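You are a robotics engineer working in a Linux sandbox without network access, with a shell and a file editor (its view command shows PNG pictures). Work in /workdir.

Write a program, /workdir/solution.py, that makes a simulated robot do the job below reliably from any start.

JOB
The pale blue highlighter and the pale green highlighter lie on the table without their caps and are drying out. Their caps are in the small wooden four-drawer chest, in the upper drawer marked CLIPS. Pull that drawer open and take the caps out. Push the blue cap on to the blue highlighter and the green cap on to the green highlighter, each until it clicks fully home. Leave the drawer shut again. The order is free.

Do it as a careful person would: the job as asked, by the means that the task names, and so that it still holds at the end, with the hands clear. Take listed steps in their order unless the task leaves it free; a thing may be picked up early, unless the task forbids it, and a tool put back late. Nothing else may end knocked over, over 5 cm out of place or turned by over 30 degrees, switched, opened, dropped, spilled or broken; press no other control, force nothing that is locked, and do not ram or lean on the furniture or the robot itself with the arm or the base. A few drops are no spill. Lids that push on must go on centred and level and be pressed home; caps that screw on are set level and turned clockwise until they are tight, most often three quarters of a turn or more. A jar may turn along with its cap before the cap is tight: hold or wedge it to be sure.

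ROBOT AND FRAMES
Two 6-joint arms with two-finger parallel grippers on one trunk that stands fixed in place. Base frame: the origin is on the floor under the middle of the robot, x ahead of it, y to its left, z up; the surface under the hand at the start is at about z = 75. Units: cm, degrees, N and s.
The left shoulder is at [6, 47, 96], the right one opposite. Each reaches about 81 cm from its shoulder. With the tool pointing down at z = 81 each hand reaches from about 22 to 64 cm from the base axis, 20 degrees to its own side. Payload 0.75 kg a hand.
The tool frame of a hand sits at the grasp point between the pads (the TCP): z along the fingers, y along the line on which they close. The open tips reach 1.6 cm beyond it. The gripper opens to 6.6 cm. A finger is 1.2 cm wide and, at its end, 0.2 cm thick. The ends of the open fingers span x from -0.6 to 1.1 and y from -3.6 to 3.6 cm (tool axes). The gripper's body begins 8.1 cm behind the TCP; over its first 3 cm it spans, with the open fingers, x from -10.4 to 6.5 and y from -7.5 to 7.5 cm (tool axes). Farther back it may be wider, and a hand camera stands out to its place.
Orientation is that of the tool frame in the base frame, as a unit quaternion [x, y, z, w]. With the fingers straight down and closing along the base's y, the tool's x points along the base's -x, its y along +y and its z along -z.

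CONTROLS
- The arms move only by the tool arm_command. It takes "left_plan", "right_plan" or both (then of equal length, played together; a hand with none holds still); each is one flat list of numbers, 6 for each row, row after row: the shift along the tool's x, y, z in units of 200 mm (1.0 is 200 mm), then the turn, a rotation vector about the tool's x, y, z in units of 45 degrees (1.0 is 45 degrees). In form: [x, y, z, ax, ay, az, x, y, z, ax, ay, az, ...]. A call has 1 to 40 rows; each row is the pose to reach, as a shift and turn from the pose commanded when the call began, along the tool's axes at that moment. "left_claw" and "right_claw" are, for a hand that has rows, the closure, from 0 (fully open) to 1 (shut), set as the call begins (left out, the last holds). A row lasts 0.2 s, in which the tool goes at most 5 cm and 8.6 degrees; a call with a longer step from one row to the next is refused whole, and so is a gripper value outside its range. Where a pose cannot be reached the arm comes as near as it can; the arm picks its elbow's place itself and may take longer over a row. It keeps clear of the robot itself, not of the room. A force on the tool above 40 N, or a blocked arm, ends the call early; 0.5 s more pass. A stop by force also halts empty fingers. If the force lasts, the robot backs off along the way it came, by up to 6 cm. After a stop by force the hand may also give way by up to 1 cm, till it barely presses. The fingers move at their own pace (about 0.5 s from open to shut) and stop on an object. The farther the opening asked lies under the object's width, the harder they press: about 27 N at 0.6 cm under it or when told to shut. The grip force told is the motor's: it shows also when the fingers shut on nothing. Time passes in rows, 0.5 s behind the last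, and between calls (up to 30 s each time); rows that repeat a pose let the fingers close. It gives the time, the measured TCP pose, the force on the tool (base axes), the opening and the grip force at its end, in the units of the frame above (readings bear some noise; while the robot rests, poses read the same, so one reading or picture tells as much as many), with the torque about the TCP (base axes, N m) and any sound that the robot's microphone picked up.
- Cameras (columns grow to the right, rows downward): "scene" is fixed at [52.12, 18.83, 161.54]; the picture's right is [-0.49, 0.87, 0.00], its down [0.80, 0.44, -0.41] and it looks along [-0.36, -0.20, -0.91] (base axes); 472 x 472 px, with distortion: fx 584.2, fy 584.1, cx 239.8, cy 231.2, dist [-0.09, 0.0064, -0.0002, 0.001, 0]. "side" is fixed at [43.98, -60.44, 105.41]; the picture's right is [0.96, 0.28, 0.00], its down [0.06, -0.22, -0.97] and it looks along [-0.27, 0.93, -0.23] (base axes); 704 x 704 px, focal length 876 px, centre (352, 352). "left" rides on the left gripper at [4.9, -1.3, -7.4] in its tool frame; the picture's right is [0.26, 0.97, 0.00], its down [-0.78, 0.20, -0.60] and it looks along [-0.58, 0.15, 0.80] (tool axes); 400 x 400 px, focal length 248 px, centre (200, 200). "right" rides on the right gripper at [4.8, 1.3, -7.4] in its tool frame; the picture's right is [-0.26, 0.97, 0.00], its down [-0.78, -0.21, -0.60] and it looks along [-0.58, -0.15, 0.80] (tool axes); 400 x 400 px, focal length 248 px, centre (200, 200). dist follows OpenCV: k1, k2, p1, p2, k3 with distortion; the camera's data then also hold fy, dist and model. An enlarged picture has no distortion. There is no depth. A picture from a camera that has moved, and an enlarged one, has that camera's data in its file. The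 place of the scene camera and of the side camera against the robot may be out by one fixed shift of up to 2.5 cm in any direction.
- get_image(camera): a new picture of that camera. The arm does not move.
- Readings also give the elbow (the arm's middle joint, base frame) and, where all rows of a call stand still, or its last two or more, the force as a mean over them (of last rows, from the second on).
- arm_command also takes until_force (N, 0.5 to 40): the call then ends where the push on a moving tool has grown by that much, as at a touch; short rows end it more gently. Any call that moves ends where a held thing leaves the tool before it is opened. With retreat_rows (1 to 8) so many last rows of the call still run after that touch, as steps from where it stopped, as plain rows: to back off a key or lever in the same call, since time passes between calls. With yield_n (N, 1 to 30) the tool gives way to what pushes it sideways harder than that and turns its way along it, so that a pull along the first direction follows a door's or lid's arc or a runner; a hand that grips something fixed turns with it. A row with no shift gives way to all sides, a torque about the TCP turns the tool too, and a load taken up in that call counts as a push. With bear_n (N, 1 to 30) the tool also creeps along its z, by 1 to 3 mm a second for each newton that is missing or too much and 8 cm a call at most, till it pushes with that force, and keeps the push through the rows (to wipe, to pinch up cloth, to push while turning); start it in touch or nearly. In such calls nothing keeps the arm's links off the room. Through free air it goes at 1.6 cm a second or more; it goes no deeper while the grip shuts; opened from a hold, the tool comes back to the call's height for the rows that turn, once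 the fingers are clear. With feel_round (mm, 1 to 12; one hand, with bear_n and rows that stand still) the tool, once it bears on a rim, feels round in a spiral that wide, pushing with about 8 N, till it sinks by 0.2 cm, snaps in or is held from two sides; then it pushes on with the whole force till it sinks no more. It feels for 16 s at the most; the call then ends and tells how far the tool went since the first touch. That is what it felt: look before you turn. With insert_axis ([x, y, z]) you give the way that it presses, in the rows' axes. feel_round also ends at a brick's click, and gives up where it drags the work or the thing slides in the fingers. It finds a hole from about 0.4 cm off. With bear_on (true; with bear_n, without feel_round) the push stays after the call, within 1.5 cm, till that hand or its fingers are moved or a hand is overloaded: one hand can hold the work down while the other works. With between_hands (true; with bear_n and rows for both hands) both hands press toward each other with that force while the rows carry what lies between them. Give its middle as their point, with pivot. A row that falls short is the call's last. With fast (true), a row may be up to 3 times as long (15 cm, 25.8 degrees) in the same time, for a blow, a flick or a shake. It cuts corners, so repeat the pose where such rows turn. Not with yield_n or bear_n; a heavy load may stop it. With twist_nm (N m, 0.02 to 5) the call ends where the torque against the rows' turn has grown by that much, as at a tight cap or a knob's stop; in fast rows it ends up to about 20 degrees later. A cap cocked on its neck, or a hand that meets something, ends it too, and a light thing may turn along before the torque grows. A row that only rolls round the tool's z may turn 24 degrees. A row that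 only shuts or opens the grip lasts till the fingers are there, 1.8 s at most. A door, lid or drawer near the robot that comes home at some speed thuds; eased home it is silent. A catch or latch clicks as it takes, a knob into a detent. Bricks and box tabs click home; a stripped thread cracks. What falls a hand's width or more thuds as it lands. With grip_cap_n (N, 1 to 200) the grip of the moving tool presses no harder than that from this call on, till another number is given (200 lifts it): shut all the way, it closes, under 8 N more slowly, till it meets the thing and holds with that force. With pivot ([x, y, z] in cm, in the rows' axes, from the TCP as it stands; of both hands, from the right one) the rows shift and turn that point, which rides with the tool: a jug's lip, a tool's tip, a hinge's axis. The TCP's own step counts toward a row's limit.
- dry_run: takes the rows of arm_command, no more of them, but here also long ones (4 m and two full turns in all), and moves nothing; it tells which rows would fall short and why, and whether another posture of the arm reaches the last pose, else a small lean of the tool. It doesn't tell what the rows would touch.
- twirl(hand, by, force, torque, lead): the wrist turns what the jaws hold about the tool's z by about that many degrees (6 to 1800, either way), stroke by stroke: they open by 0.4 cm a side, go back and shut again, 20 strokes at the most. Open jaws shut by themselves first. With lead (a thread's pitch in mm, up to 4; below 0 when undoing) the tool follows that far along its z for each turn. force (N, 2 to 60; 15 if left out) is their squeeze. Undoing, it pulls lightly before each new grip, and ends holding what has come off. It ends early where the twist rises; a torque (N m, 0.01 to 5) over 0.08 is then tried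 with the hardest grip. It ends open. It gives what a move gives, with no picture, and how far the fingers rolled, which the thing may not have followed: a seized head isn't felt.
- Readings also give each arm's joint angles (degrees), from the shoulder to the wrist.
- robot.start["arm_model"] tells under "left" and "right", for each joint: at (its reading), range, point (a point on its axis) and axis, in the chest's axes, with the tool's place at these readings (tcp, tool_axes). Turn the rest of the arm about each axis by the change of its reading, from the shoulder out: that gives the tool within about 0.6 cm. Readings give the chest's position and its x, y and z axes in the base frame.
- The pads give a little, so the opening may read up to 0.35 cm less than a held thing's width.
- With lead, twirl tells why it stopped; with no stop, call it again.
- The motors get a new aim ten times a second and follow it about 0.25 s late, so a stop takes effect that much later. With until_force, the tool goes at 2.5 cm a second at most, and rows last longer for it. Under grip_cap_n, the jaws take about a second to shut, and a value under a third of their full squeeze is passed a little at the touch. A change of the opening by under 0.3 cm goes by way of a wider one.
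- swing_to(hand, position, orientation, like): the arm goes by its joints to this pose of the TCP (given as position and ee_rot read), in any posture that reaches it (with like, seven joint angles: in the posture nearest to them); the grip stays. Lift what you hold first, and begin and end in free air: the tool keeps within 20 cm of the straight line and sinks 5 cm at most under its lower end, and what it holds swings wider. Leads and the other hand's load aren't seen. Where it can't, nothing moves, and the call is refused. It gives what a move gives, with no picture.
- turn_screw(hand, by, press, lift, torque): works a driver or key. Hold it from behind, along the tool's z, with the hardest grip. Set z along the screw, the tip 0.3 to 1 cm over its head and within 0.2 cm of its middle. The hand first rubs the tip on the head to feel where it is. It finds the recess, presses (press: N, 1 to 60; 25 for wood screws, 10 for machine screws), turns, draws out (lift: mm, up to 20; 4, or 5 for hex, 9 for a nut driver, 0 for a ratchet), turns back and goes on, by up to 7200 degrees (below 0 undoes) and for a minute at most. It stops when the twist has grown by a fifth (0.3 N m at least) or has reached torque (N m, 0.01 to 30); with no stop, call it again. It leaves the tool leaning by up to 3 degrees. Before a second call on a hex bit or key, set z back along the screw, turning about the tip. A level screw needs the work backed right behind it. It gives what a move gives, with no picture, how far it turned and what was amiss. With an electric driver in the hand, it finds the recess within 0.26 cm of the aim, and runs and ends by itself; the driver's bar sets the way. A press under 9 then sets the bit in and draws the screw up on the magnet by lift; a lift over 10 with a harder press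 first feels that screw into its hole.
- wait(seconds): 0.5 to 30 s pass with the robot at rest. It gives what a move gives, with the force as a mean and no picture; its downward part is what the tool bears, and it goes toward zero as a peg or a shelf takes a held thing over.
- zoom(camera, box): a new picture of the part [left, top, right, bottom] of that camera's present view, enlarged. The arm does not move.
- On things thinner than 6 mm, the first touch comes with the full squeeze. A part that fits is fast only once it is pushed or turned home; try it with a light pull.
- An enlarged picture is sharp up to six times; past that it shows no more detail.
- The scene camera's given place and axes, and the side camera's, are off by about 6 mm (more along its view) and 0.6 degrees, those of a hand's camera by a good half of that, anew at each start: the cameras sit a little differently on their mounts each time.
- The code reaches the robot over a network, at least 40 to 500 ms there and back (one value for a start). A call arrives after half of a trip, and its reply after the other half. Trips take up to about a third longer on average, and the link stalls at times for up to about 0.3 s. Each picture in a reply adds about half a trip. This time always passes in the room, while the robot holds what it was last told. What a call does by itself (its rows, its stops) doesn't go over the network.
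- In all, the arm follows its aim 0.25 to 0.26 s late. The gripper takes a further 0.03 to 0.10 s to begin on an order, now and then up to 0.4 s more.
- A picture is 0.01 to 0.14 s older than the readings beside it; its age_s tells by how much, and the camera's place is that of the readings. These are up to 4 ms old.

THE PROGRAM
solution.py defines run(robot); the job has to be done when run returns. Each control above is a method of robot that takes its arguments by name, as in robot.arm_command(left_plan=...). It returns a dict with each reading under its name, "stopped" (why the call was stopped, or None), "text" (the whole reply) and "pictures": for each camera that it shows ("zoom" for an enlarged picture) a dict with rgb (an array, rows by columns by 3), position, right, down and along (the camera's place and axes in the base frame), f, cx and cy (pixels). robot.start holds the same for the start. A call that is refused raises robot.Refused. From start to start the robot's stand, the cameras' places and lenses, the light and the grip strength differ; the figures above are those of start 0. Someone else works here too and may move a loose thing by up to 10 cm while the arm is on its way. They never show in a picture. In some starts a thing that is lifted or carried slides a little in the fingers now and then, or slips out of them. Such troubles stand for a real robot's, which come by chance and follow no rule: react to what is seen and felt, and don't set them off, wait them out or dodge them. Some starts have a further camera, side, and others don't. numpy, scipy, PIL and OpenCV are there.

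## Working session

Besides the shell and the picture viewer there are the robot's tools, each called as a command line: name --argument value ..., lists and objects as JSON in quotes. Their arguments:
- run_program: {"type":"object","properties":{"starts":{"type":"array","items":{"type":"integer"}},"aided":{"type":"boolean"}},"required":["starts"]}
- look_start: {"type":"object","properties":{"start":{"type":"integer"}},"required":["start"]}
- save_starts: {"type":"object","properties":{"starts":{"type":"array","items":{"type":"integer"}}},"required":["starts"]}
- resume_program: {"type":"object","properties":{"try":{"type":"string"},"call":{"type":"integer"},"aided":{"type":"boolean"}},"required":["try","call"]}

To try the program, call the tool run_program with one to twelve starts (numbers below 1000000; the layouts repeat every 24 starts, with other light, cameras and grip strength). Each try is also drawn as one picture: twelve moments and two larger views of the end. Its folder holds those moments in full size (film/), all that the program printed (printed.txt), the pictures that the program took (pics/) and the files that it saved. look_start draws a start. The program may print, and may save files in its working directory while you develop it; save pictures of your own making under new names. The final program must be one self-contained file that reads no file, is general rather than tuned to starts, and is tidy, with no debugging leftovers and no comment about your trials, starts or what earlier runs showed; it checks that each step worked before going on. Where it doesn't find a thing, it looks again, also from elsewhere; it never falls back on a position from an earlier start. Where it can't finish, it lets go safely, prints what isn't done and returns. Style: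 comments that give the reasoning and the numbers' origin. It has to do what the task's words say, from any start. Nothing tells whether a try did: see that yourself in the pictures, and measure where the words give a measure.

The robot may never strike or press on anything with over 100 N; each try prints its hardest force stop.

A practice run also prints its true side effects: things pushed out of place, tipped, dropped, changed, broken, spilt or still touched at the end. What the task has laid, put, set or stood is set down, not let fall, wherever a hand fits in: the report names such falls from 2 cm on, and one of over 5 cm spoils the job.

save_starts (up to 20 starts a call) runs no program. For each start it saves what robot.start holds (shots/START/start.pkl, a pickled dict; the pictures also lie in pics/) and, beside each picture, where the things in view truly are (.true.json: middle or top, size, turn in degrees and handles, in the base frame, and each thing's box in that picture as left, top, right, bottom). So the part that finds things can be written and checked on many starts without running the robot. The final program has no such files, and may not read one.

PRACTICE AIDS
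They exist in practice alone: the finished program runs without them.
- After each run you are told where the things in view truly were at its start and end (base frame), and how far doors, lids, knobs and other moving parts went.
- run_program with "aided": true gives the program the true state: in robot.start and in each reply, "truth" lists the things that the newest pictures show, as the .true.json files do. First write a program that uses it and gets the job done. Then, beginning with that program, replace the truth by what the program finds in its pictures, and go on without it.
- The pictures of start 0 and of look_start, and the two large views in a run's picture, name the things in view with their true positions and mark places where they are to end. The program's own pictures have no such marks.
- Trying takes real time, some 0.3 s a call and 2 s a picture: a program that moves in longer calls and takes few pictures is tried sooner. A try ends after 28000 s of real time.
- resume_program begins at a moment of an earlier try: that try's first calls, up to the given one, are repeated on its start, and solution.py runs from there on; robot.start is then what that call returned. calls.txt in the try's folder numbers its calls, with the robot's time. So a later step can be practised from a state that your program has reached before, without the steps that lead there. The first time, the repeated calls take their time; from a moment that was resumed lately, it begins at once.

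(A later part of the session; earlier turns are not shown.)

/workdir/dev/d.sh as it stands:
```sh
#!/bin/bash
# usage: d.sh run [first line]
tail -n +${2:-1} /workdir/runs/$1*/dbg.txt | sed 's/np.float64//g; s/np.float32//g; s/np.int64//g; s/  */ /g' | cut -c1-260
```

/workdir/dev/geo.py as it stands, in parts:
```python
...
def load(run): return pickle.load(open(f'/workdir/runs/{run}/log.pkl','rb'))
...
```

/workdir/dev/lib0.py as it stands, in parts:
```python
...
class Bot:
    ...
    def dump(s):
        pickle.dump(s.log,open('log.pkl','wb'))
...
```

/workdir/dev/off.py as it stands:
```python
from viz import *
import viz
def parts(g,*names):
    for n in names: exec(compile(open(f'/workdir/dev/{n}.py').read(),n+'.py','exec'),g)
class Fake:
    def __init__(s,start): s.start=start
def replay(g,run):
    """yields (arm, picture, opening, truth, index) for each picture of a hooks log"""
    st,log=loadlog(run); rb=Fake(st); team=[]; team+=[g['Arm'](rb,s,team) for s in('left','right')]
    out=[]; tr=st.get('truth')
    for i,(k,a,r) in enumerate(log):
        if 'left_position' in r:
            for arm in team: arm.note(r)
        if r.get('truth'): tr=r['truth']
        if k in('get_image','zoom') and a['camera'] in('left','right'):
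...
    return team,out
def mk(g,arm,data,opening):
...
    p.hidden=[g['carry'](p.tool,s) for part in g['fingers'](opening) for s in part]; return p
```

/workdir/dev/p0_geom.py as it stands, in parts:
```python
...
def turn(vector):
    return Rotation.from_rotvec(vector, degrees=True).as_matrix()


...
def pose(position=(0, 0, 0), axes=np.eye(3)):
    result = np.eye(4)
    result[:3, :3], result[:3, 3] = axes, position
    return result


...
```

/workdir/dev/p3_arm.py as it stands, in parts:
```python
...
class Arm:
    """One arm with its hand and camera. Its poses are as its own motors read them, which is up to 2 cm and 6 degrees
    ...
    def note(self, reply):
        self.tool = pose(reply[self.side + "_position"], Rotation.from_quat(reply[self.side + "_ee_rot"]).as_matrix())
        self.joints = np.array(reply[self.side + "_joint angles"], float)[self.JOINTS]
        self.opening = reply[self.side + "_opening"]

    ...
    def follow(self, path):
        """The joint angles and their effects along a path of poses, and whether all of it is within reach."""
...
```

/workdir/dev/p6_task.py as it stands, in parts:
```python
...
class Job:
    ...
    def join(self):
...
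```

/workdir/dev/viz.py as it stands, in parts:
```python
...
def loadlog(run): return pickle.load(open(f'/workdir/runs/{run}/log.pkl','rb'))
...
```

```bash
cd /workdir && sed -n 1,240p dev/p6_task.py
```

```text
# ---------------------------------------------------------------- the job

COLOURS = ("blue", "green")


class Job:
    def __init__(self, robot):
        self.robot, self.team = robot, []
        self.team += [Arm(robot, side, self.team) for side in ("left", "right")]
        self.left, self.right = self.team
        self.chest, self.column, self.out = None, -COLUMN, 0.0
        self.divide = {"left": -0.07, "right": -0.07}  # the tint between green and blue, for each hand's camera
        self.held = {}  # for each hand that holds something: its shape, and its frame in the tool frame
        self.bridge, self.twist = pose(), np.eye(3)
        self.homes = {}  # for each colour: where the pen lay when it was first taken up
        self.others = []  # what else lay on the table then
        self.capped = set()

    # ------------------------------------------------------------ getting about

    def obstacles(self):
        return furniture(self.chest, self.column, self.out) if self.chest is not None else []

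    @property
    def drawer(self):
        return self.chest @ pose((-self.out, self.column, 0))

    def travel(self, arm, goal, opening=None):
        """Goes to the goal, over the top if the straight way passes anything more closely than its ends do."""
        points = hand_points(max(arm.opening, opening or 0))
        if arm in self.held:
            points = np.vstack([points, carry(self.held[arm][1], np.vstack(self.held[arm][0]))])
        obstacles = self.obstacles() + [table(TABLE)] + hand_boxes(self.team[arm is self.left].tool)
        needed = min(3.0, room([arm.tool, goal], points, obstacles) - 0.3)
        low = min(arm.tool[2, 3], goal[2, 3])
        for height in low + np.array([0, 4, 8, 12, 16, 20]):
            stops = [arm.tool] + [moved(end, Z * (height - end[2, 3])) if end[2, 3] < height else end for end in (arm.tool, goal)] + [goal]
            path = [moved(a, *np.split(difference(b, a) * share, 2)) for a, b in zip(stops, stops[1:]) for share in np.linspace(0, 1, 9)]
            if room(path, points, obstacles) > needed:
                break
        for before, stop in zip(stops, stops[1:]):
            if stop is not before or stop is goal:
                if arm.move(stop, 2.5, opening)["stopped"]:
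                    self.check_hands()
                    raise Trouble(f"the {arm.side} arm was stopped on its way")
                opening = None

    def calibrate(self, arm, places):
        """Learns the camera's place on the hand. The dark fingers need something lighter behind them for that."""
        views = []
        for place in places:
            self.travel(arm, place, 3.0)
            arm.grip(3.0)
            views.append((arm.look(), arm.opening))
            arm.grip(arm.FULL)
            views.append((arm.look(), arm.opening))
            if arm.learn_mount(views):
                return
        raise Trouble(f"the {arm.side} camera does not show its fingers clearly")

    # ------------------------------------------------------------ the drawer

    def see_chest(self, play=0.02, slack=1.2):
        """Updates the chest's place from a new picture, and tells whether it was where it was expected."""
        picture = self.left.look()
        fit, chest, out = fit_chest(picture, self.chest, self.column, self.out, play, slack)
        match = fit.share @ fit.seen / max(fit.seen.sum(), 1)
        show(fit, "chest"); dbg("chest", difference(chest, pose()), round(out, 2), fit.share, round(match, 2))
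        if match > 0.55:
            self.chest, self.out = chest, out
        return picture if match > 0.55 else None

    def square_on(self, lean):
        return hand_axes(heading(self.chest[:3, 0]), lean)

    def find_chest(self):
        for x, y, yaw in ((24, 16, 0), (24, 2, -10), (24, 32, 15), (34, 16, 0), (30, -8, -25)):
            self.travel(self.left, pose((x, y, 105), hand_axes(yaw, 28)), self.left.FULL)
            self.chest = spot_chest(self.left.look())
            if self.chest is None:
                continue
            front = carry(self.chest, (-12.6, -1, 0))
            self.travel(self.left, pose((front[0], front[1], 102), self.square_on(32)))
            self.chest = spot_chest(self.left.look())
            if self.chest is not None and self.see_chest():
                labels = [self.chest @ pose((0, column, LABEL_Z)) for column in (-COLUMN, COLUMN)]
                likeness = [word_likeness(self.left.look(carry(label, LABEL * 1.4)), label, "CLIPS") for label in labels]
                dbg("CLIPS", np.array(likeness))
                if max(likeness) > max(min(likeness) + 0.1, 0.55):
                    self.column = (-COLUMN, COLUMN)[np.argmax(likeness)]
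                    return
        self.chest = None
        raise Trouble("no chest with an upper drawer marked CLIPS was found")

    def slide_drawer(self, goal):
        """Takes the knob, slides the drawer till it is out by so much, and lets go."""
        left = self.left

        def at_knob(back):  # leaning, so that the fingers, which widen toward the hand, stay off the drawer's front
            return self.drawer @ tips_at((-1.25, 0, KNOB_Z - 0.6), hand_axes(0, 30)) @ pose(-Z * back)

        self.travel(left, at_knob(9), 4.5)
        for back in (5, 2, 0):
            if not self.see_chest():
                raise Trouble("the chest is not where it was")
            left.move(at_knob(back), 1.0)
        if self.see_chest(slack=0.5):
            left.settle(at_knob(0), 0.15)
        left.grip(0)
        if not 1.2 < left.opening < 1.7:  # the knob's head is 1.5 across
            left.grip(4.5)
            left.move(at_knob(9))
            raise Trouble("the fingers missed the knob")
        way, begin = -unit(self.chest[:3, 0] * (1, 1, 0)), left.tool
        left.move(moved(begin, way * (goal - self.out)), 0.6)  # 3 cm a second leaves the caps standing
        beyond = -0.4 * (goal == 0)  # so that it surely comes home; the soft arm gives way by that much
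        left.push(way * (goal + beyond - self.out - (left.tool - begin)[:3, 3] @ way), 0.3)
        self.out = float(np.clip(self.out + (left.tool - begin)[:3, 3] @ way, 0, TRAVEL))
        dbg("slid", difference(left.tool, begin), left.opening)
        left.grip(4.5)
        left.move(left.tool @ pose(-Z * 7))
        if not self.see_chest(play=1.0) or abs(self.out - goal) > (1.0 if goal else 0.3):
            raise Trouble("the drawer has not gone all the way")

    # ------------------------------------------------------------ picking up

    def sort(self, arm, things):
        """Names things of one kind by their colours. Two side by side set the divide, whatever the camera's cast."""
        things = sorted((thing for thing in things if np.isfinite(thing.tint)), key=lambda thing: -thing.seen * thing.share ** 4)[:2]
        if len(things) == 2 and abs(things[0].tint - things[1].tint) > 0.08:
            self.divide[arm.side] = (things[0].tint + things[1].tint) / 2
        return {COLOURS[int(thing.tint < self.divide[arm.side])]: thing for thing in reversed(things)}

    def look_in_drawer(self):
        left = self.left
        axes = turn(Z * heading(self.chest[:3, 0])) @ turn(-Y * 10) @ hand_axes(-90, 0)
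        self.travel(left, vantage(left, carry(self.drawer, (6, 0, 11)), 22, axes), left.FULL)
        picture = self.see_chest(slack=2.0)
        if not picture:
            raise Trouble("the open drawer is not where it was")
        picture = left.look(carry(self.drawer, TRAY))
        caps = in_drawer(picture, self.drawer)
        for cap in caps: show(cap.fit, "cap"); dbg("cap", carry(inverse(self.drawer), cap.middle), cap.frame[:3, 2], cap.share, round(cap.tint, 2))
        return self.sort(left, caps)

    def look_for_pen(self, colour):
        right = self.right
        for x, y in ((-0.5, -26), (-8, -26), (6, -26), (-0.5, -38), (-6, -16)):
            self.travel(right, vantage(right, carry(self.chest, (x, y, 0)) * (1, 1, 0) + Z * TABLE, 30, hand_axes(-90, -25)), right.FULL)
            things = on_table(right.look())
            for pen in things: show(pen.fit, "pen"); dbg("table", pen.shape is PEN, pen.middle, pen.frame[:3, 2], round(pen.share, 2), pen.seen, round(pen.tint, 2))
            pens = self.sort(right, [thing for thing in things if thing.shape is PEN and thing.share > 0.82])
            if colour in pens:
                return pens[colour], [thing for thing in things if thing is not pens[colour]]
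        raise Trouble(f"the {colour} highlighter was not found")

    def choose_grip(self, arm, thing, others):
        """The hand's pose in the thing's frame, and the opening, that leave the most room on the way down."""
        upright = abs(thing.frame[2, 2]) > 0.7
        obstacles = self.obstacles() + [(other.frame, np.vstack(other.shape)) for other in others]
        obstacles.append(table(thing.middle[2] - (1.8 if upright else 0.6) - 1))
        # The nib or the mouth goes to the camera's side of the fingers, where it can be seen.
        ahead = pose() if thing.shape is PEN else pose(axes=turn(X * 180))
        along = -1.6 if thing.shape is PEN else 1.8
        options = []
        for spin in (0, 90, 180, 270):
            for lean in (20, 12, 28) if upright else (60, 70, 80):
                for roll in (0, -7, 7, -13, 13, -18, 18):
                    axes = ahead[:3, :3] @ turn(Z * spin) @ turn(-Y * lean) @ turn(X * roll)
                    grip = tips_at(Z * along - (0 if upright else 0.2) * thing.frame[2, :3], axes)
                    tool = thing.frame @ grip
                    if tool[2, 2] > -0.7:
                        continue
                    for opening in (3.4, 2.8, 2.3):
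                        free = room([moved(tool, Z * up) for up in (0, 1.5, 3, 6)], hand_points(opening), obstacles)
                        worth = (min(free, 0.6) + 0.12 * opening - 0.006 * abs(roll) - 0.004 * abs(lean - (20 if upright else 60))
                                 - 0.2 * (spin % 180 > 0) + 0.2 * tool[1, 0] * upright)
                        options.append((worth, free, grip, opening, (spin, lean, roll)))
        for worth, free, grip, opening, what in sorted(options, key=lambda option: -option[0])[:60]:
            if free > 0.05 and arm.reaches(thing.frame @ grip):
                dbg("grip", what, opening, round(free, 2))
                return grip, opening
        raise Trouble("there is no room for the fingers")

    def track(self, arm, thing, axes, slack, hidden=()):
        """The thing found anew within slack of where it was; or None. It is taken to be turned much as the axes are."""
        upright = abs(axes[2, 2]) > 0.7
        picture = arm.look(carry(thing.frame, np.vstack(thing.shape))[:, None] + box(*[(-slack - 0.5, slack + 0.5)] * 3)).without(hidden)
        guesses = [pose(thing.middle, turn(Z * yaw) @ axes) @ pose(-middle_of(thing.shape)) for yaw in (-slack, 0, slack)]
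        step = max(0.12, slack / 20)
        guess = Sight(picture, thing.shape, thing.measure, 0.02).sweep(guesses, picture.frame[:3, :3], (slack, slack, min(slack, 1.5)), (step, step, 0.5))
        thing = Thing(picture, thing.shape, guess, thing.measure, [1, 1, 1, 2, 2, 3] if upright else [1, 1, 1, 3, 3, 0.1], 0.3)
        show(thing.fit, "track"); dbg("track", thing.middle, round(thing.share, 2), thing.seen)
        return thing if thing.share > (0.6 if thing.shape is CAP else 0.8) else None

    def pick(self, arm, thing, others):
        """Comes down on the thing, looking again at every stage, and lifts it. Returns where it lay."""
        grip, opening = self.choose_grip(arm, thing, others)
        upright, first = abs(thing.frame[2, 2]) > 0.7, thing
        self.travel(arm, moved(thing.frame @ grip, Z * 9), 4.5)
        for height, slack in ((5, 2.0 if thing.shape is CAP else 4.0), (2.5, 1.2), (0, 0.6), (0, 0.6), (0, 0.4), (None, 0.4)):
            hidden = [carry(other.frame, other.shape[0]) + thing.middle - first.middle for other in others]
            thing = self.track(arm, thing, (first if upright else thing).frame[:3, :3], slack, hidden)
            if thing is None:
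                arm.move(moved(arm.tool, Z * 6))
                raise Trouble("it is no longer where it was seen")
            dbg("   miss", difference(thing.frame @ grip, arm.tool))
            if height is None or np.linalg.norm((thing.frame @ grip - arm.tool)[:3, 3]) < 0.22:
                break
            arm.move(moved(thing.frame @ grip, Z * height), 1.0, opening)
        self.held[arm] = thing.shape, squared(inverse(arm.tool) @ thing.frame)
        arm.grip(0)
        dbg("shut", arm.opening)
        if not 1.0 < arm.opening < 1.75:
            del self.held[arm]
            arm.grip(opening)
            arm.move(moved(arm.tool, Z * 9))
            raise Trouble("the fingers missed it")
        return self.holding(arm)

    def lift(self, arm, height):
        arm.move(moved(arm.tool, Z * height), 1.0)
        self.check_hands()

    def check_hands(self):
        lost = [arm for arm in self.held if arm.opening < 0.9]
        for arm in lost:
            del self.held[arm]
        if lost:
            raise Trouble(f"it slipped out of the {lost[0].side} hand")

    def put_down(self, arm, place):
        """Sets what the hand holds at the place, given as the thing's own frame, and lets go."""
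        self.travel(arm, moved(place @ inverse(self.held[arm][1]), Z * 2.5))
        self.see_held(arm)
        for height, pace in ((0.6, 0.8), (-0.1, 0.3)):
            arm.move(moved(place @ inverse(self.held[arm][1]), Z * height), pace)
            self.check_hands()
```

```bash
cd /workdir && sed -n 240,460p dev/p6_task.py; cat dev/t15.py dev/rp.py
```

```text
            self.check_hands()
        dbg("put", difference(self.holding(arm), place))
        del self.held[arm]
        arm.grip(3.0)
        arm.move(moved(arm.tool, Z * 9))

    # ------------------------------------------------------------ putting the cap on

    def plan_meeting(self):
        """The pen's frame for the meeting, and the cap's turn about it. Both cameras are to look down on the joint,
        so that it shows lit and with no other pen behind it; and it is to be as low as room and reach allow."""
        (_, pen), (_, cap) = self.held[self.right], self.held[self.left]
        obstacles, points = self.obstacles() + [table(TABLE)], hand_points(WIDE)
        spin = 180 - heading(carry(inverse(pen), self.right.mount[:3, 3] * (1, 0, 1)))  # puts the camera on top
        twist = turn(Z * 180 * round((180 - spin - heading(carry(inverse(cap), self.left.mount[:3, 3] * (1, 0, 1)))) / 180))
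        options = []
        for x, y, height in box((-1, -4, -7, -10), (-22, -25, -28, -31), (11, 13, 15, 17, 20, 23)):
            place = carry(self.chest, (x, y, 0)) * (1, 1, 0) + Z * (TABLE + height)
            for yaw, rise in box((-10, 0, 10), (15, 25, 35), (0,))[:, :2]:
                frame = pose(place, turn(Z * (90 + yaw)) @ turn(Y * (90 - rise)) @ turn(Z * spin))
                tools = [frame @ inverse(pen)] + [frame @ pose(Z * gap, twist) @ inverse(cap) for gap in (2, 6)]
                apart = 5.0
                for arm, tool in zip((self.right, self.left), tools):
                    view = place - carry(tool, arm.mount[:3, 3])
                    behind = place + view * height / max(-view[2], 1)
                    apart = min([apart] + [room([pose()], [behind], [(other.frame, np.vstack(other.shape))]) for other in self.others])
                options.append((height - 2 * apart + 0.3 * abs(x + 4) + 0.05 * (abs(yaw) + abs(rise - 20)), frame, tools, (x, y, height, yaw, rise, apart)))
        for _, frame, (right, *lefts), what in sorted(options, key=lambda option: option[0]):
            if (room(lefts + [right], points, obstacles) > 2.5 and room(lefts, points, hand_boxes(right)) > 0
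                    and self.right.reaches(right, 35) and self.left.reaches(lefts[0], 35) and self.left.reaches(lefts[1])):
                dbg("meet", np.array(what))
                return frame, twist
        raise Trouble("the hands cannot bring cap and pen together")

    def holding(self, arm):
        """The frame of what the hand holds, as that arm reads it."""
        return arm.tool @ self.held[arm][1]

    def see_held(self, arm):
        """Finds how the thing sits in the fingers now: it may have slid or pivoted between the pads."""
        shape, frame = self.held[arm]
        picture = arm.look(carry(self.holding(arm), box((-2, 2), (-1.5, 1.5), (-4, CAP_LENGTH + 1))))
        sight = CloseSight(picture, shape)
        guesses = [arm.tool @ pose(TIP, turn(Y * pitch)) @ pose(-TIP) @ frame for pitch in range(-18, 19, 3)]
        guess = sight.sweep(guesses, arm.tool[:3, :3], (1.3, 0.07, 1.3), (0.06, 0.06, 0.06))
        fit = Fit([sight], lambda x: [nudged(guess, x)], [0.3, 0.1, 0.3, 2, 5, 2], (6, 4, 3, 3))
        show(fit, "held"); dbg("held", difference(inverse(arm.tool) @ fit.frames[0], frame), fit.share, fit.seen)
        self.held[arm] = shape, inverse(arm.tool) @ fit.frames[0]

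    def fingers_of(self, arm, bridge):
        return [carry(bridge @ arm.tool, solid) for part in fingers(arm.opening) for solid in part]

    def greet(self):
        """Finds the held pen in the left camera, and so the bridge: what turns the right arm's readings into the left's."""
        self.left.rest()
        pen = self.holding(self.right)
        picture = self.left.look(carry(pen, box((-5, 5), (-5, 5), (-BARREL, NOSE + 2))))
        picture.hidden.append(carry(self.holding(self.left), CAP[0]))
        guesses = [nudged(pen, (0, 0, 0, a, b, 0)) for a in (-6, 0, 6) for b in (-7, 0, 7)]
        guess = Sight(picture, PEN, paleness, 0.02).sweep(guesses, picture.frame[:3, :3], (4.5, 4.5, 4), (0.2, 0.2, 2))
        seen = Thing(picture.without(self.fingers_of(self.right, guess @ inverse(pen))), PEN, guess, paleness, [1.5, 1.5, 1.5, 5, 5, 4], 0.5)
        show(seen.fit, "greet"); dbg("greet", difference(seen.frame, pen), seen.share, seen.seen, seen.fit.doubt)
        if seen.share < 0.55:
            raise Trouble("the left camera does not find the pen in the right hand")
        self.bridge = seen.frame @ inverse(pen)

    def see_joint(self, slack):
        """Fits pen and cap in both cameras at once; returns the cap's frame in the pen's."""
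        left, right = self.team
        left.rest()
        self.check_hands()
        pen, cap, bridge = self.holding(right), self.holding(left), self.bridge
        sights = []
        for arm, other, pen_here, cap_here, across in ((right, left, pen, inverse(bridge) @ cap, inverse(bridge)), (left, right, bridge @ pen, cap, bridge)):
            picture = arm.look(np.vstack([carry(pen_here, box((-1.5, 1.5), (-1.5, 1.5), (-4,))), carry(cap_here, box((-1, 1), (-1, 1), (CAP_LENGTH + 0.5,)))]))
            picture = picture.without(self.fingers_of(other, across))
            sights += [CloseSight(picture.without([carry(cap_here, CAP[0])]), PEN),
                       CloseSight(picture.without([carry(pen_here, solid) for solid in PEN[2:]]), CAP)]
        step = max(slack / 14, 0.04)
        shifts = grid([slack] * 3, [step] * 3)
        scores = sights[1].scores(inverse(bridge) @ cap, -shifts @ bridge[:3, :3], step) + sights[2].scores(bridge @ pen, shifts, step)
        bridge = pose(shifts[scores.argmax()]) @ bridge

        def parts(x):
            return nudged(pen, x[:6]), nudged(cap, x[6:12]), bridge @ nudged(pen, x[12:]) @ inverse(pen)

        def place(x):
            new_pen, new_cap, new_bridge = parts(x)
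            return [new_pen, inverse(new_bridge) @ new_cap, new_bridge @ new_pen, new_cap]

        fit = Fit(sights, place, [0.1, 0.05, 0.1, 1, 1, 1] * 2 + [0.3] * 3 + [4 * slack ** 1.5] * 3, (7, 5, 4, 3, 3))
        pen, cap, self.bridge = parts(fit.x)
        self.held = {right: (PEN, inverse(right.tool) @ pen), left: (CAP, inverse(left.tool) @ cap)}
        joint = inverse(self.bridge @ pen) @ cap
        show(fit, "joint"); dbg("joint", difference(joint, pose(axes=self.twist)), fit.share, fit.seen, "s", shifts[scores.argmax()], fit.x[12:], true_joint())
        return joint

    def cap_at(self, gap, shift=(0, 0, 0)):
        """The left hand's pose for the cap to be in line with the pen, that far from its shoulder."""
        return moved(self.bridge @ self.holding(self.right) @ pose(Z * gap, self.twist), shift) @ inverse(self.held[self.left][1])

    def insert(self):
        """Brings the nib into the cap's mouth. The hole leaves it 0.3 cm of play the thin way and 0.2 the wide way."""
        gap, slack = 4.3, 1.0
        for _ in range(24):
            self.left.move(self.cap_at(gap), 0.4)
            x, y, z = self.see_joint(slack)[:3, 3]
            if z < NOSE - 0.4 and abs(x) < 0.4 and abs(y) < 0.4:
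                return
            slack = 0.6 if gap > 4 else 0.5
            if gap > 4:
                gap = 3.2
            elif gap < NOSE:  # the nib has met the rim
                gap = NOSE + 0.7
            else:
                gap = NOSE - 0.7 if z < NOSE + 0.7 and abs(x) < 0.17 and abs(y) < 0.13 else NOSE + 0.4
        raise Trouble("the nib does not go into the cap")

    def press_home(self):
        """Both arms lean toward each other, so that the joint stays where it is, harder and harder till it snaps."""
        left, right = self.team
        left.heard = ""
        for gap in (0.7, 0):
            left.move(self.cap_at(gap), 0.3)
            self.see_joint(0.5)
        cap, pen, aims = self.holding(left), self.holding(right), (left.aim, right.aim)
        strains = left.strain(-cap[:3, 2], cap[:3, 3]), right.strain(pen[:3, 2], pen[:3, 3])

        def bear(start, end):
            plans = [[moved(aim, *np.split(strain * force, 2)) for force in np.linspace(start, end, 7)[1:]] for aim, strain in zip(aims, strains)]
            return not left.play(plans[0], None, plans[1])["stopped"]

        force, home = 0, False
        while not home and force < 30:  # the robot itself stops at 40 N, and its reading of force is 10 N out
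            force += 10
            if not bear(force - 10, force):
                raise Trouble("the push was stopped")
            gap = self.see_joint(0.4)[2, 3]
            home = gap < 0.12 and force >= 20 and ("snap" in left.heard or "click" in left.heard) or force == 30 and gap < 0.03
        bear(force, 0)
        if not home:
            raise Trouble("the cap does not click home")

    def join(self):
        left, right = self.team
        frame, self.twist = self.plan_meeting()
        self.bridge = pose()
        self.travel(right, frame @ inverse(self.held[right][1]))
        self.travel(left, self.cap_at(7, Z * 2))
        self.see_held(left)
        self.see_held(right)
        self.greet()
        self.insert()
        self.press_home()
        del self.held[left]
        self.held[right] = CAPPED, self.held[right][1]
        left.grip(3.0)
        left.move(left.tool @ pose(-Z * 7))

    # ------------------------------------------------------------ the whole job

    def prepare(self):
        self.calibrate(self.right, [pose((x, y, 101), hand_axes(0, lean)) for x, y, lean in ((38, -20, 12), (42, -28, 30), (34, -12, 45))])
        self.calibrate(self.left, [pose((x, y, 105), hand_axes(0, lean)) for x, y, lean in ((24, 16, 28), (30, 24, 40), (26, 6, 15))])

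    def open_drawer(self):
        if self.chest is None:
            self.find_chest()
        if self.out < TRAVEL - 1:
            self.slide_drawer(TRAVEL)

    def park(self, arm):
        x, y, z = (-8, -3, 27) if arm is self.left else (-4, -46, 22)
        self.travel(arm, pose(carry(self.chest, (x, y, 0)) * (1, 1, 0) + Z * (TABLE + z), hand_axes(-90, 0)))

    def do_pen(self, colour):
        left, right = self.team
        if colour not in self.capped:
            if left not in self.held:
                caps = self.look_in_drawer()
                if colour not in caps:
                    raise Trouble(f"the {colour} cap was not found")
                self.pick(left, caps.pop(colour), list(caps.values()))
                self.lift(left, 8)
            if right not in self.held:
                pen, self.others = self.look_for_pen(colour)
                self.homes.setdefault(colour, self.pick(right, pen, self.others))
                self.lift(right, 4)
            self.join()
            self.capped.add(colour)
        self.park(left)
        self.put_down(right, self.homes[colour])

    def persist(self, tries, step, *arguments):
        for _ in range(tries):
            try:
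                step(*arguments)
                return True
            except Trouble as trouble:
                dbg("TROUBLE", trouble, [t["centre"] + [t["tilt"]] for t in truth("highlighter") + truth("highlighter cap")])
                print(f"Trying again, since {trouble}.")
                if "slipped" in str(trouble) or "nib" in str(trouble) or "click" in str(trouble): return False
        return False

    def do(self):
        if self.persist(2, self.prepare) and self.persist(3, self.open_drawer):
            for colour in COLOURS:
                if not self.persist(3, self.do_pen, colour): return
            self.persist(3, self.slide_drawer, 0)


def run(robot):
    Job(robot).do()
from off import *
G=globals(); parts(G,'p0_geom','p1_fit','p2_shapes','p3_arm','p4_find','p5_plan')
run,side,lo,hi=sys.argv[1],sys.argv[2],int(sys.argv[3]),int(sys.argv[4])
st,log=loadlog(run); rb=Fake(st); team=[]; team+=[Arm(rb,s,team) for s in('left','right')]
A=team[side=='right']; prev=None
for i,(k,a,r) in enumerate(log[:hi]):
    if 'left_position' in r:
        j0=A.joints
        for arm in team: arm.note(r)
        if side+'_plan' in a:
            row=np.array(a[side+'_plan'][-6:]); A.aim=A.aim@pose(row[:3]*20,turn(row[3:]*45))
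            if r['stopped']: A.aim=A.tool
            q,eff=A.follow([A.tool])[0][0]; lag=A.lag(eff)
            if i+1>=lo: print(i+1,'dq',q-prev,'lag',lag)
            prev=q
print(eff[:3])
"""replays a hooks log: pictures are served in order, arm readings follow"""
from off import *
import os,shutil
def setup(G,run,*extra):
    parts(G,'p0_geom','p1_fit','p2_shapes','p3_arm','p4_find','p5_plan','p6_task',*extra); G.setdefault('run',None); parts(G,'hooks')
    st,log=loadlog(run); os.makedirs('/tmp/rp',exist_ok=True); os.chdir('/tmp/rp'); shutil.rmtree('dbg',ignore_errors=True)
    class Rb:
        start=st; n=0
        def seek(s,n):
            for k,a,r in log[:n-1]:
                if 'left_position' in r:
                    for arm in j.team: arm.note(r)
            s.n=n-1
        def _pic(s,camera,**kw):
            while not(log[s.n][0] in('zoom','get_image') and log[s.n][1]['camera']==camera): s.n+=1
            r=log[s.n][2]; s.n+=1
            if r.get('truth'): G['TRUTH']['now']=r['truth']
            d=list(r['pictures'].values())[0]; return {'pictures':{'zoom':d,camera:d}}
        zoom=get_image=_pic
        def wait(s,**k): return {}
    rb=Rb(); j=G['Job'](rb); G['dbg']=lambda *a: print(rb.n,' '.join(' '.join(map(str,a)).split()))
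    return j,rb,log
```

```bash
cd /workdir && dev/d.sh 018 | grep -v "miss\|track" | tail -n 48 | head -n 34; cat dev/off.py | head -40
```

```text
[102 t=147] joint [ 0.5 0.05 4.29 -0.52 -2.53 -2.24] [0.83 0.82 0.54 0.84] [271 78 167 153] s [ 0.29 -0.21 0.57] [-0.08 0.03 0.07 0.57 2.18 2.24] TRUE [0.56 0.79 4.42] -75/58 99/56
[106 t=152] joint [-0.24 -0.07 3.21 -0.68 0.06 -0.36] [0.85 0.92 0.71 0.83] [265 112 246 153] s [-0.09 0. -0.09] [-0.02 -0. 0.03 0.09 0.06 0.51] TRUE [-0.22 0.54 3.32] -75/58 102/59
[110 t=156] joint [ 0.07 -0.01 2.6 0.02 -0.29 0.74] [0.83 0.95 0.64 0.82] [270 130 228 150] s [-0.04 -0.04 0.04] [-0.02 -0. 0.01 0.2 -0.02 -0.15] TRUE [0.15 0.5 2.73] -75/58 103/58
[114 t=160] joint [-0.09 -0.05 1.4 -0.08 1.24 0.29] [0.82 0.9 0.81 0.85] [228 129 209 144] s [ 0.04 0. -0.04] [ 0.01 -0. 0.02 -0.01 -0.55 -0.03] TRUE [-0.07 0.45 1.48] -75/58 101/59
[118 t=165] joint [0.08 0.07 0.65 0.12 0.45 0.03] [0.79 0.82 0.85 0.8 ] [215 130 199 135] s [0.04 0. 0.08] [ 0.02 -0. 0.01 -0.06 -0.61 0.02] TRUE [0.07 0.42 0.84] -74/58 101/57
[122 t=169] joint [ 0.02 -0.01 0.02 -0.26 0.28 0.66] [0.83 0.95 0.75 0.83] [154 116 146 152] s [0. 0. 0.08] [ 0.02 -0.03 0.01 -0.06 0.07 -0.21] TRUE [-0.05 0.36 0.28] -74/58 101/57
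[123 t=173] SOUND heard snap
[126 t=174] joint [ 0.07 0.01 -0.12 -0.61 0.62 0.64] [0.82 0.88 0.75 0.82] [140 118 146 141] s [ 0. 0. -0.08] [-0.04 -0.01 0.01 0.05 -0.42 0.04] TRUE [0.05 0.29 0.07] -74/58 101/57
[130 t=179] joint [ 0.07 0.01 -0.16 -0.81 1.64 0.68] [0.84 0.89 0.72 0.8 ] [134 118 133 146] s [ 0. 0. -0.04] [-0.03 -0.03 -0.02 -0.29 -0.47 0.12] TRUE [0.07 0.39 0.09] -74/58 101/57
[139 t=199] held [-0.12 -0. -0.11 0.8 -4.58 -0.27] [0.86] [359]
[141 t=205] put [ 0.09 0.1 0.34 0.47 -0.3 -0.03]
[147 t=213] chest [43.87 17.98 75.2 2.6 -0.56 -2.2 ] 10.87 [0.95 0. 0.86 0.8 1. ] 0.93
[148 t=213] cap [ 7.58 -4.18 10.11] [-0.01 -0.04 1. ] 1.0 -0.27
[148 t=213] grip (0, 28, -7) 3.4 0.08
[162 t=231] shut 1.36
[167 t=238] table False [36.87 -5.7 75.79] [-0.05 -1. -0. ] 0.97 63 0.06
[167 t=238] table True [47.16 -7.49 75.93] [ 0.09 1. -0.01] 0.96 51 -0.17
[167 t=238] grip (180, 60, 0) 3.4 1.14
[187 t=263] shut 1.38
[188 t=265] meet [-10. -31. 11. 0. 35. 5.]
[194 t=279] held [ 0.1 0.01 0.05 -0.91 0.49 -2.21] [0.78] [161]
[195 t=279] held [ 0.01 0.04 -0.12 0.11 -0.56 0.84] [0.93] [287]
[196 t=279] greet [-2.67 1.88 -0.23 3.49 -3.81 5.41] 1.0 39 [0.26 0.15 0.47 1.44 2.66 3.16]
[200 t=288] joint [ 0.23 -0.28 4.58 -0.01 -0.17 -4.63] [0.92 0.63 0.72 0.84] [285 19 202 160] s [-0.21 -0.29 -0.14] [ 0. -0.02 0.02 0.2 -0.63 4.48] TRUE [-0.63 0.35 5.47] -85/57 91/52
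[204 t=293] joint [-0.2 0. 3.55 0.99 -2.19 2.22] [0.92 0.43 0.79 0.83] [284 82 218 161] s [ 0. -0.17 -0.47] [-0.04 0. 0.03 -0.78 1.35 -1.69] TRUE [-0.75 0.37 4.01] -85/57 99/52
[208 t=297] joint [-0.26 -0.2 2.89 0.59 -3.24 0.84] [0.91 0.95 0.76 0.83] [278 109 217 148] s [-0.08 -0.2 -0.48] [-0.1 -0.03 0.07 -0.63 2.34 -0.18] TRUE [-0.28 0.32 3.04] -84/57 95/55
[212 t=302] joint [ 0.34 0.16 2.44 -0.28 -1.74 -0.07] [0.91 0.87 0.87 0.8 ] [269 127 252 145] s [-0.04 -0.04 -0.04] [-0.01 0.01 0.01 0.33 0.86 -0.08] TRUE [0.38 0.68 2.49] -84/57 93/57
[216 t=306] joint [-0.04 -0.12 2.56 0.09 0.38 0.62] [0.92 0.9 0.85 0.78] [279 134 221 147] s [-0.04 0. 0.04] [ 0.02 0.01 -0. -0.06 0.02 -0.21] TRUE [-0.04 0.36 2.69] -84/57 94/59
[220 t=310] joint [-0.44 -0.09 2.03 -0.24 0.21 0.21] [0.94 0.92 0.8 0.83] [270 132 205 145] s [ 0.04 0. -0.04] [-0.02 -0.02 -0.01 -0.14 -0.39 -0.18] TRUE [-0.42 0.39 2.1 ] -84/57 92/59
[224 t=314] joint [ 0.29 0.12 2.47 0.03 -0.65 -0.44] [0.92 0.82 0.86 0.8 ] [271 129 253 144] s [-0.08 -0.04 -0.04] [-0.05 -0.01 0.04 0.33 0.4 0.28] TRUE [0.37 0.6 2.57] -84/57 92/59
[228 t=318] joint [-0.03 -0.02 2.52 0.58 0.48 0.04] [0.91 0.84 0.83 0.8 ] [276 135 225 142] s [-0.04 0. 0. ] [-0.02 -0.02 0.01 -0.13 -0.19 0.09] TRUE [0.02 0.51 2.64] -84/57 92/60
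[232 t=323] joint [-0.45 -0.08 2.04 -0.46 0.4 0.16] [0.94 0.91 0.81 0.82] [266 131 209 146] s [ 0.04 0.04 -0.04] [-0. -0. -0.02 -0.22 -0.23 -0.16] TRUE [-0.36 0.47 2.19] -84/57 92/59
[236 t=327] joint [ 0.39 0.06 2.31 0.32 -0.58 0.24] [0.94 0.94 0.86 0.8 ] [264 135 225 140] s [-0.04 -0.04 0.04] [ 0.03 -0.01 0.03 0.15 0.16 -0.04] TRUE [0.39 0.58 2.43] -84/57 93/59
[240 t=331] joint [ 0.05 -0.04 2.56 0.22 -0.2 -0.2 ] [0.92 0.86 0.85 0.76] [277 131 226 140] s [0. 0. 0.] [-0.02 -0.03 0.02 -0.05 0.02 -0.1 ] TRUE [0.05 0.51 2.64] -84/57 92/59
from viz import *
import viz
def parts(g,*names):
    for n in names: exec(compile(open(f'/workdir/dev/{n}.py').read(),n+'.py','exec'),g)
class Fake:
    def __init__(s,start): s.start=start
def replay(g,run):
    """yields (arm, picture, opening, truth, index) for each picture of a hooks log"""
    st,log=loadlog(run); rb=Fake(st); team=[]; team+=[g['Arm'](rb,s,team) for s in('left','right')]
    out=[]; tr=st.get('truth')
    for i,(k,a,r) in enumerate(log):
        if 'left_position' in r:
            for arm in team: arm.note(r)
        if r.get('truth'): tr=r['truth']
        if k in('get_image','zoom') and a['camera'] in('left','right'):
            arm=team[a['camera']=='right']; out.append((arm,dict(list(r['pictures'].values())[0],tool=arm.tool),arm.opening,tr,i+1))
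    return team,out
def mk(g,arm,data,opening):
    p=g['Picture'](data); p.tool=data['tool']; p.frame=p.tool@arm.mount
    p.hidden=[g['carry'](p.tool,s) for part in g['fingers'](opening) for s in part]; return p
```

```bash
cd /workdir/dev && python3 t15.py 018 left 196 245; python3 t15.py 018 left 99 122
```

```text
Traceback (most recent call last):
  File "/workdir/dev/t15.py", line 4, in <module>
    st,log=loadlog(run); rb=Fake(st); team=[]; team+=[Arm(rb,s,team) for s in('left','right')]
           ~~~~~~~^^^^^
  File "/workdir/dev/viz.py", line 21, in loadlog
    def loadlog(run): return pickle.load(open(f'/workdir/runs/{run}/log.pkl','rb'))
                                         ~~~~^^^^^^^^^^^^^^^^^^^^^^^^^^^^^^^^^^^^^
FileNotFoundError: [Errno 2] No such file or directory: '/workdir/runs/018/log.pkl'
Traceback (most recent call last):
  File "/workdir/dev/t15.py", line 4, in <module>
    st,log=loadlog(run); rb=Fake(st); team=[]; team+=[Arm(rb,s,team) for s in('left','right')]
           ~~~~~~~^^^^^
  File "/workdir/dev/viz.py", line 21, in loadlog
    def loadlog(run): return pickle.load(open(f'/workdir/runs/{run}/log.pkl','rb'))
                                         ~~~~^^^^^^^^^^^^^^^^^^^^^^^^^^^^^^^^^^^^^
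FileNotFoundError: [Errno 2] No such file or directory: '/workdir/runs/018/log.pkl'
```

```bash
cd /workdir/dev && python3 t15.py 018_start2 left 196 245; python3 t15.py 018_start2 left 99 122
```

```text
197 dq [  6.23  -0.05   6.38 -10.87  -7.55  11.76] lag [ 0.16  0.2   0.93  0.51 -0.8  -0.12]
201 dq [-0.04  3.06 -3.56  2.64  1.44  2.32] lag [-0.23  0.4  -0.32  0.98 -0.06 -0.17]
205 dq [ 0.53  0.31  2.06 -1.04 -5.37  0.03] lag [ 0.25  0.28  0.62  0.34 -0.36 -0.24]
209 dq [ 0.51 -0.9   4.7   0.52 -6.65 -0.8 ] lag [ 0.02 -2.13  0.61  1.13 -0.45 -0.9 ]
213 dq [-0.59 -0.72  1.25  2.37 -2.03 -2.27] lag [-0.16 -2.12  0.62  0.8  -0.38 -0.72]
217 dq [ 0.35  1.59 -2.9  -1.52  1.37  1.09] lag [ 0.39  0.44 -0.09  0.51 -0.62 -0.22]
221 dq [ 0.09 -1.06  2.83  0.13 -1.45 -0.45] lag [-0.24 -2.06  0.61  1.21 -0.43 -1.13]
225 dq [-0.34 -0.32  0.17  1.55 -0.4  -1.37] lag [-0.23 -2.03  0.58  1.04 -0.41 -0.83]
229 dq [ 0.26  1.42 -2.73 -1.57  1.18  1.61] lag [ 0.36  0.67 -0.34  0.68 -0.35 -0.11]
233 dq [ 0.01 -0.66  2.11  0.46 -0.61 -0.42] lag [-0.29 -2.09  0.76  1.28 -0.55 -1.36]
237 dq [-0.04 -0.72  0.56 -0.38 -0.45 -0.07] lag [ 0.1  -2.04  0.7   1.   -0.64 -0.68]
241 dq [ 0.08  1.   -1.66  0.14 -0.3   0.09] lag [ 0.43  0.98 -0.95  0.41  0.24  0.26]
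245 dq [ 0.09 -0.06  0.95 -0.2   1.05  0.74] lag [-0.22 -2.21  0.85  1.42 -0.36 -1.35]
[[-0.94 -0.06 -0.22 -0.18 -0.17 -0.  ]
 [-0.4   0.14  0.47 -0.1   0.26 -0.  ]
 [-0.   -1.02 -0.64  0.03 -0.16  0.  ]]
99 dq [  9.15   3.27   8.12 -20.01 -17.65  22.4 ] lag [ 0.27  0.5   0.51  0.41 -0.56 -0.1 ]
103 dq [-0.44  1.53 -1.05  5.82 -2.33 -3.96] lag [-0.21  0.52 -0.38  1.69 -0.42 -1.34]
107 dq [-0.19  1.31 -1.14  2.24  0.53 -1.9 ] lag [-0.17  0.59 -0.48  1.28 -0.11 -1.14]
111 dq [ 0.27  2.11 -2.16 -0.51 -0.7  -0.14] lag [ 0.27  0.55 -0.43  0.3  -0.48  0.04]
115 dq [ 0.35  1.7  -2.72 -2.62  2.35  2.37] lag [ 0.26  0.48 -0.22  0.47 -0.37 -0.03]
119 dq [ 0.16  1.13 -1.5  -1.21  0.29  1.41] lag [ 0.27  0.72 -0.74  0.45  0.31 -0.12]
[[-0.89 -0.07 -0.26 -0.11 -0.18 -0.  ]
 [-0.46  0.12  0.48 -0.08  0.22 -0.  ]
 [-0.   -1.   -0.66  0.02 -0.2   0.  ]]
```

```bash
cd /workdir/dev && ls ../runs | tail -8; cat > t18.py <<'EOF'
from off import *
G=globals(); parts(G,'p0_geom','p1_fit','p2_shapes','p3_arm','p4_find','p5_plan')
import glob
# collects (side, joints before, joints after, last direction, lag) for each free move
data=[]
for run in sys.argv[1:]:
  st,log=loadlog(run); rb=Fake(st); team=[]; team+=[Arm(rb,s,team) for s in('left','right')]
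  seq={'left':[], 'right':[]}
  for i,(k,a,r) in enumerate(log):
    if 'left_position' not in r: continue
    before={A.side:A.follow([A.tool])[0][0][0] for A in team}
    for arm in team: arm.note(r)
    for A in team:
        if A.side+'_plan' in a:
            rows=np.array(a[A.side+'_plan']).reshape(-1,6); aims=[A.aim@pose(row[:3]*20,turn(row[3:]*45)) for row in rows]; A.aim=aims[-1]
            if r['stopped']: A.aim=A.tool; continue
            q,eff=A.follow([A.tool])[0][0]; lag=A.lag(eff)
            if np.abs(rows).max()==0: continue
            qs=[s[0] for s in A.follow(aims[::-1][:5])[0]]
            way=np.sign(qs[0]-qs[-1]) if len(aims)>5 else np.sign(q-before[A.side])
            seq[A.side].append((i+1,q,q-before[A.side],way,lag,A.tool[:3,3].copy()))
  data.append(seq)
pickle.dump(data,open('/tmp/lag.pkl','wb'))
for seq in data[-1:]:
  for side in seq:
    print(side)
    for i,q,dq,way,lag,p in seq[side][:42]: print(i,p.round(0),' '.join(f"{'+' if w>0 else '-'}{'' if abs(d)>0.15 else '?'}{l:5.2f}" for w,l,d in zip(way,lag,dq)))
EOF
python3 t18.py 016_start2 017_start2 018_start2
```

```text
012_start1
012_start2
013_start2
014_start2
015_start2
016_start2
017_start2
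018_start2
left
9 [ 24.  16. 105.] +-0.14 --0.96 + 0.09 - 0.40 + 0.34 +-0.19
10 [ 24.  16. 105.] --0.46 + 0.63 --0.65 + 0.45 +-0.07 --0.73
17 [ 24.  16. 105.] -?-0.37 --1.08 + 0.30 - 0.16 --0.29 --0.44
18 [ 24.  16. 105.] +-0.18 + 0.58 -? 0.34 + 0.36 +-0.14 +-0.09
21 [ 33.  16. 102.] --0.27 + 0.67 +-0.43 - 0.00 --0.70 --0.34
22 [ 33.  16. 102.] + 0.05 +? 0.71 + 0.08 - 0.31 --0.03 +-0.20
28 [38. 11. 94.] --0.10 + 0.61 --0.53 - 0.10 --0.18 +-0.19
29 [38. 11. 94.] + 0.13 +?-1.57 + 0.61 + 0.24 + 0.05 -?-0.10
32 [40. 11. 91.] --0.18 + 0.63 +?-0.51 --0.02 --0.32 + 0.03
35 [41. 11. 88.] --0.27 + 0.59 --0.45 - 0.19 --0.48 +-0.19
38 [42. 11. 86.] --0.28 + 0.47 --0.43 - 0.19 --0.48 +?-0.22
41 [42. 11. 86.] -? 0.12 -? 0.48 -?-0.51 + 0.40 + 0.12 --0.47
43 [31. 11. 86.] + 0.10 --1.46 + 0.33 - 0.56 + 0.45 +-0.24
44 [31. 11. 86.] +? 0.20 -?-1.50 +? 0.40 +? 0.49 +? 0.37 -?-0.06
46 [28. 11. 93.] + 0.05 --1.61 --0.33 + 0.75 +-0.31 --0.56
49 [35. 14. 99.] --0.18 + 0.46 --0.24 + 0.09 +-0.19 --0.15
50 [35. 14. 98.] +? 0.12 +? 0.52 + 0.29 - 0.09 +?-0.09 +-0.11
54 [40. 11. 95.] --0.02 + 0.50 + 0.48 + 0.34 --0.46 --0.02
55 [40. 11. 95.] + 0.14 -? 0.48 + 0.51 - 0.25 +-0.17 +-0.09
58 [40. 11. 91.] + 0.17 + 0.75 + 0.43 - 0.03 --0.50 + 0.21
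61 [40. 11. 89.] +? 0.11 + 0.67 + 0.45 +? 0.61 --0.44 --0.75
64 [40. 11. 86.] --0.07 + 0.62 + 0.56 + 0.21 --0.50 --0.27
68 [40. 11. 94.] -?-0.01 --1.66 --0.08 -? 0.08 +-0.49 +?-0.10
93 [34.  2. 96.] + 0.02 --1.60 + 0.39 - 0.57 --0.15 +-0.43
94 [34.  2. 96.] --0.18 +? 0.44 --0.49 + 0.40 +-0.02 --0.27
99 [31. -0. 90.] + 0.27 + 0.50 + 0.51 - 0.41 --0.56 +-0.10
103 [32. -1. 90.] --0.21 + 0.52 --0.38 + 1.69 --0.42 --1.34
107 [32. -2. 89.] --0.17 + 0.59 --0.48 + 1.28 +-0.11 --1.14
111 [32. -3. 89.] + 0.27 + 0.55 --0.43 - 0.30 --0.48 - 0.04
115 [32. -3. 88.] + 0.26 + 0.48 --0.22 - 0.47 +-0.37 +-0.03
119 [32. -4. 88.] +? 0.27 + 0.72 --0.74 - 0.45 + 0.31 +-0.12
123 [32. -4. 88.] + 0.43 + 1.06 --0.25 + 1.23 --0.62 --0.97
127 [33. -4. 88.] +? 0.71 +? 1.59 -?-0.24 + 1.59 --0.57 --1.20
131 [33. -4. 88.] - 0.34 -? 0.17 + 0.19 - 0.75 +-0.30 +-0.52
133 [31. -0. 93.] --0.12 --1.81 + 0.73 - 0.55 +-0.19 + 0.03
134 [ 36.  15. 102.] + 0.12 --1.54 + 0.53 --0.00 --0.33 --0.32
135 [ 36.  15. 102.] --0.08 + 0.54 --0.33 --0.00 + 0.03 +? 0.02
144 [34. 15. 98.] + 0.07 --1.40 + 0.62 - 0.04 --0.51 + 0.38
145 [35. 15. 98.] - 0.02 -? 0.68 + 0.32 + 0.04 --0.08 + 0.31
149 [40.  8. 95.] --0.15 + 0.65 --0.41 + 0.55 --0.61 --0.65
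150 [40.  8. 95.] -?-0.24 +? 0.57 --0.21 + 0.55 -?-0.62 --0.80
153 [40.  8. 91.] --0.04 + 0.59 + 0.64 + 0.51 --0.77 --0.26
right
1 [ 38. -20. 101.] --0.09 --1.32 + 0.56 --0.49 --0.49 --0.30
2 [ 38. -20. 101.] +? 0.24 --1.28 + 0.34 --0.37 --0.16 --0.11
69 [ 46. -10.  96.] - 0.00 + 0.66 --0.26 +-0.26 --0.34 + 0.52
70 [ 45. -10.  96.] + 0.15 -?-1.39 + 0.22 --0.15 --0.22 + 0.16
73 [37. -6. 86.] + 0.18 + 0.66 + 0.67 + 0.61 --0.76 --0.84
74 [37. -6. 86.] +? 0.12 +? 0.66 + 0.34 + 0.38 --0.11 --0.54
77 [38. -8. 83.] --0.11 + 0.68 + 0.42 +-0.17 --0.30 - 0.03
80 [38. -9. 80.] --0.25 + 0.59 + 0.61 + 0.81 --0.64 --1.00
83 [39. -9. 78.] --0.26 + 0.74 + 0.47 + 0.67 --0.34 --0.80
86 [39. -9. 78.] --0.18 + 0.63 --0.18 - 0.44 + 0.12 +-0.63
90 [39. -9. 81.] +?-0.02 --1.69 --0.03 - 0.47 +-0.13 +-0.54
91 [36. -9. 87.] --0.22 + 0.66 + 0.37 + 0.04 + 0.07 --0.14
92 [ 36. -10.  87.] -?-0.19 + 0.80 --0.40 --0.16 -? 0.28 + 0.04
123 [ 36. -10.  87.] +? 0.87 -?-0.52 -?-0.27 +? 1.09 +? 0.42 +?-0.09
127 [ 37. -10.  87.] +? 1.96 -?-1.32 -?-0.66 +? 2.12 +? 1.03 +?-0.10
131 [ 37. -10.  87.] -? 0.16 + 0.18 +? 0.16 --0.26 --0.30 - 0.10
136 [40. -9. 80.] + 0.27 + 0.64 --0.20 --0.29 --0.72 + 0.18
137 [39. -9. 80.] + 0.24 -?-1.40 + 0.23 +?-0.49 --0.32 +? 0.32
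140 [39. -9. 78.] --0.11 + 0.48 + 0.67 + 0.78 --0.65 --0.97
141 [40. -9. 78.] -?-0.07 + 0.94 + 0.58 + 0.26 --0.73 --0.52
143 [40. -9. 86.] +?-0.01 --1.49 --0.28 --0.07 +-0.11 +-0.05
164 [ 45. -10.  96.] --0.10 + 0.60 --0.33 --0.35 +-0.08 +-0.04
165 [ 46. -10.  96.] -?-0.04 +? 0.68 -?-0.34 --0.15 -?-0.01 -? 0.04
168 [47. -7. 86.] + 0.07 + 0.61 --0.43 + 0.30 --0.38 --0.36
169 [47. -7. 86.] --0.15 -?-1.43 - 0.15 + 0.16 +-0.27 --0.07
172 [48. -8. 82.] --0.22 + 0.55 + 0.33 +-0.01 --0.30 --0.04
175 [48. -8. 80.] --0.17 + 0.62 + 0.31 +-0.15 --0.50 --0.30
178 [49. -9. 78.] --0.09 + 0.48 + 0.66 + 0.32 --0.74 --0.32
181 [49. -9. 78.] --0.29 -? 0.53 + 0.26 +-0.31 - 0.11 +-0.00
184 [49. -9. 78.] --0.23 +? 0.36 - 0.15 - 0.26 +-0.39 -?-0.56
188 [ 49. -10.  81.] -?-0.06 --1.93 +-0.24 - 0.12 + 0.06 +-0.42
189 [ 33. -15.  86.] --0.27 --1.34 + 0.63 +-0.19 +-0.02 --0.05
190 [ 33. -16.  85.] -?-0.30 + 0.82 -?-0.26 --0.31 -?-0.53 +-0.10
```

```bash
cd /workdir/dev && cat > t19.py <<'EOF'
import pickle, numpy as np
np.set_printoptions(precision=2,suppress=True,linewidth=200)
data=pickle.load(open('/tmp/lag.pkl','rb'))
S=np.array([0.15,1.0,0.48,0.2,0.27,0.2])
for w in (1,0.6,0.3,0):
 for g in (1,0.7,0.5):
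  errs=[]
  for seq in data:
    for side,s in seq.items():
        L=np.array([-S,S])+np.array([0,-0.4,0,0,-0.2,0])
        for i,q,dq,way,lag,p in s:
            if run_skip:= (123<=i<=131): continue
            went=abs(dq)>0.15; k=(way>0).astype(int); j=np.arange(6)
            e=np.where(went,lag-L[k,j],np.nan)
            if abs(dq).max()<8: errs.append(e)
            e=np.nan_to_num(e)
            L[k,j]+=g*e; L[1-k,j]+=w*g*e
  errs=np.array(errs); print(w,g,np.nanmean(abs(errs),0),np.nanpercentile(abs(errs),90,axis=0),len(errs))
EOF
python3 t19.py
```

```text
1 1 [0.12 0.24 0.22 0.42 0.26 0.4 ] [0.25 0.77 0.52 1.05 0.52 0.96] 153
1 0.7 [0.11 0.23 0.2  0.36 0.22 0.34] [0.22 0.66 0.45 0.91 0.48 0.87] 153
1 0.5 [0.1  0.22 0.19 0.34 0.21 0.32] [0.2  0.62 0.43 0.84 0.43 0.76] 153
0.6 1 [0.11 0.15 0.2  0.37 0.24 0.36] [0.24 0.27 0.44 0.89 0.49 0.84] 153
0.6 0.7 [0.11 0.15 0.18 0.32 0.21 0.32] [0.22 0.31 0.36 0.83 0.4  0.8 ] 153
0.6 0.5 [0.11 0.16 0.17 0.32 0.19 0.3 ] [0.22 0.35 0.37 0.75 0.41 0.76] 153
0.3 1 [0.12 0.15 0.19 0.37 0.23 0.37] [0.24 0.26 0.41 0.89 0.44 0.86] 153
0.3 0.7 [0.11 0.14 0.18 0.33 0.2  0.32] [0.24 0.28 0.35 0.8  0.4  0.88] 153
0.3 0.5 [0.11 0.14 0.17 0.32 0.19 0.31] [0.23 0.32 0.34 0.74 0.39 0.76] 153
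0 1 [0.13 0.14 0.19 0.38 0.23 0.38] [0.27 0.27 0.41 0.87 0.48 0.94] 153
0 0.7 [0.12 0.14 0.17 0.33 0.2  0.33] [0.29 0.28 0.37 0.77 0.46 0.86] 153
0 0.5 [0.12 0.14 0.16 0.32 0.19 0.31] [0.23 0.29 0.36 0.75 0.4  0.84] 153
```

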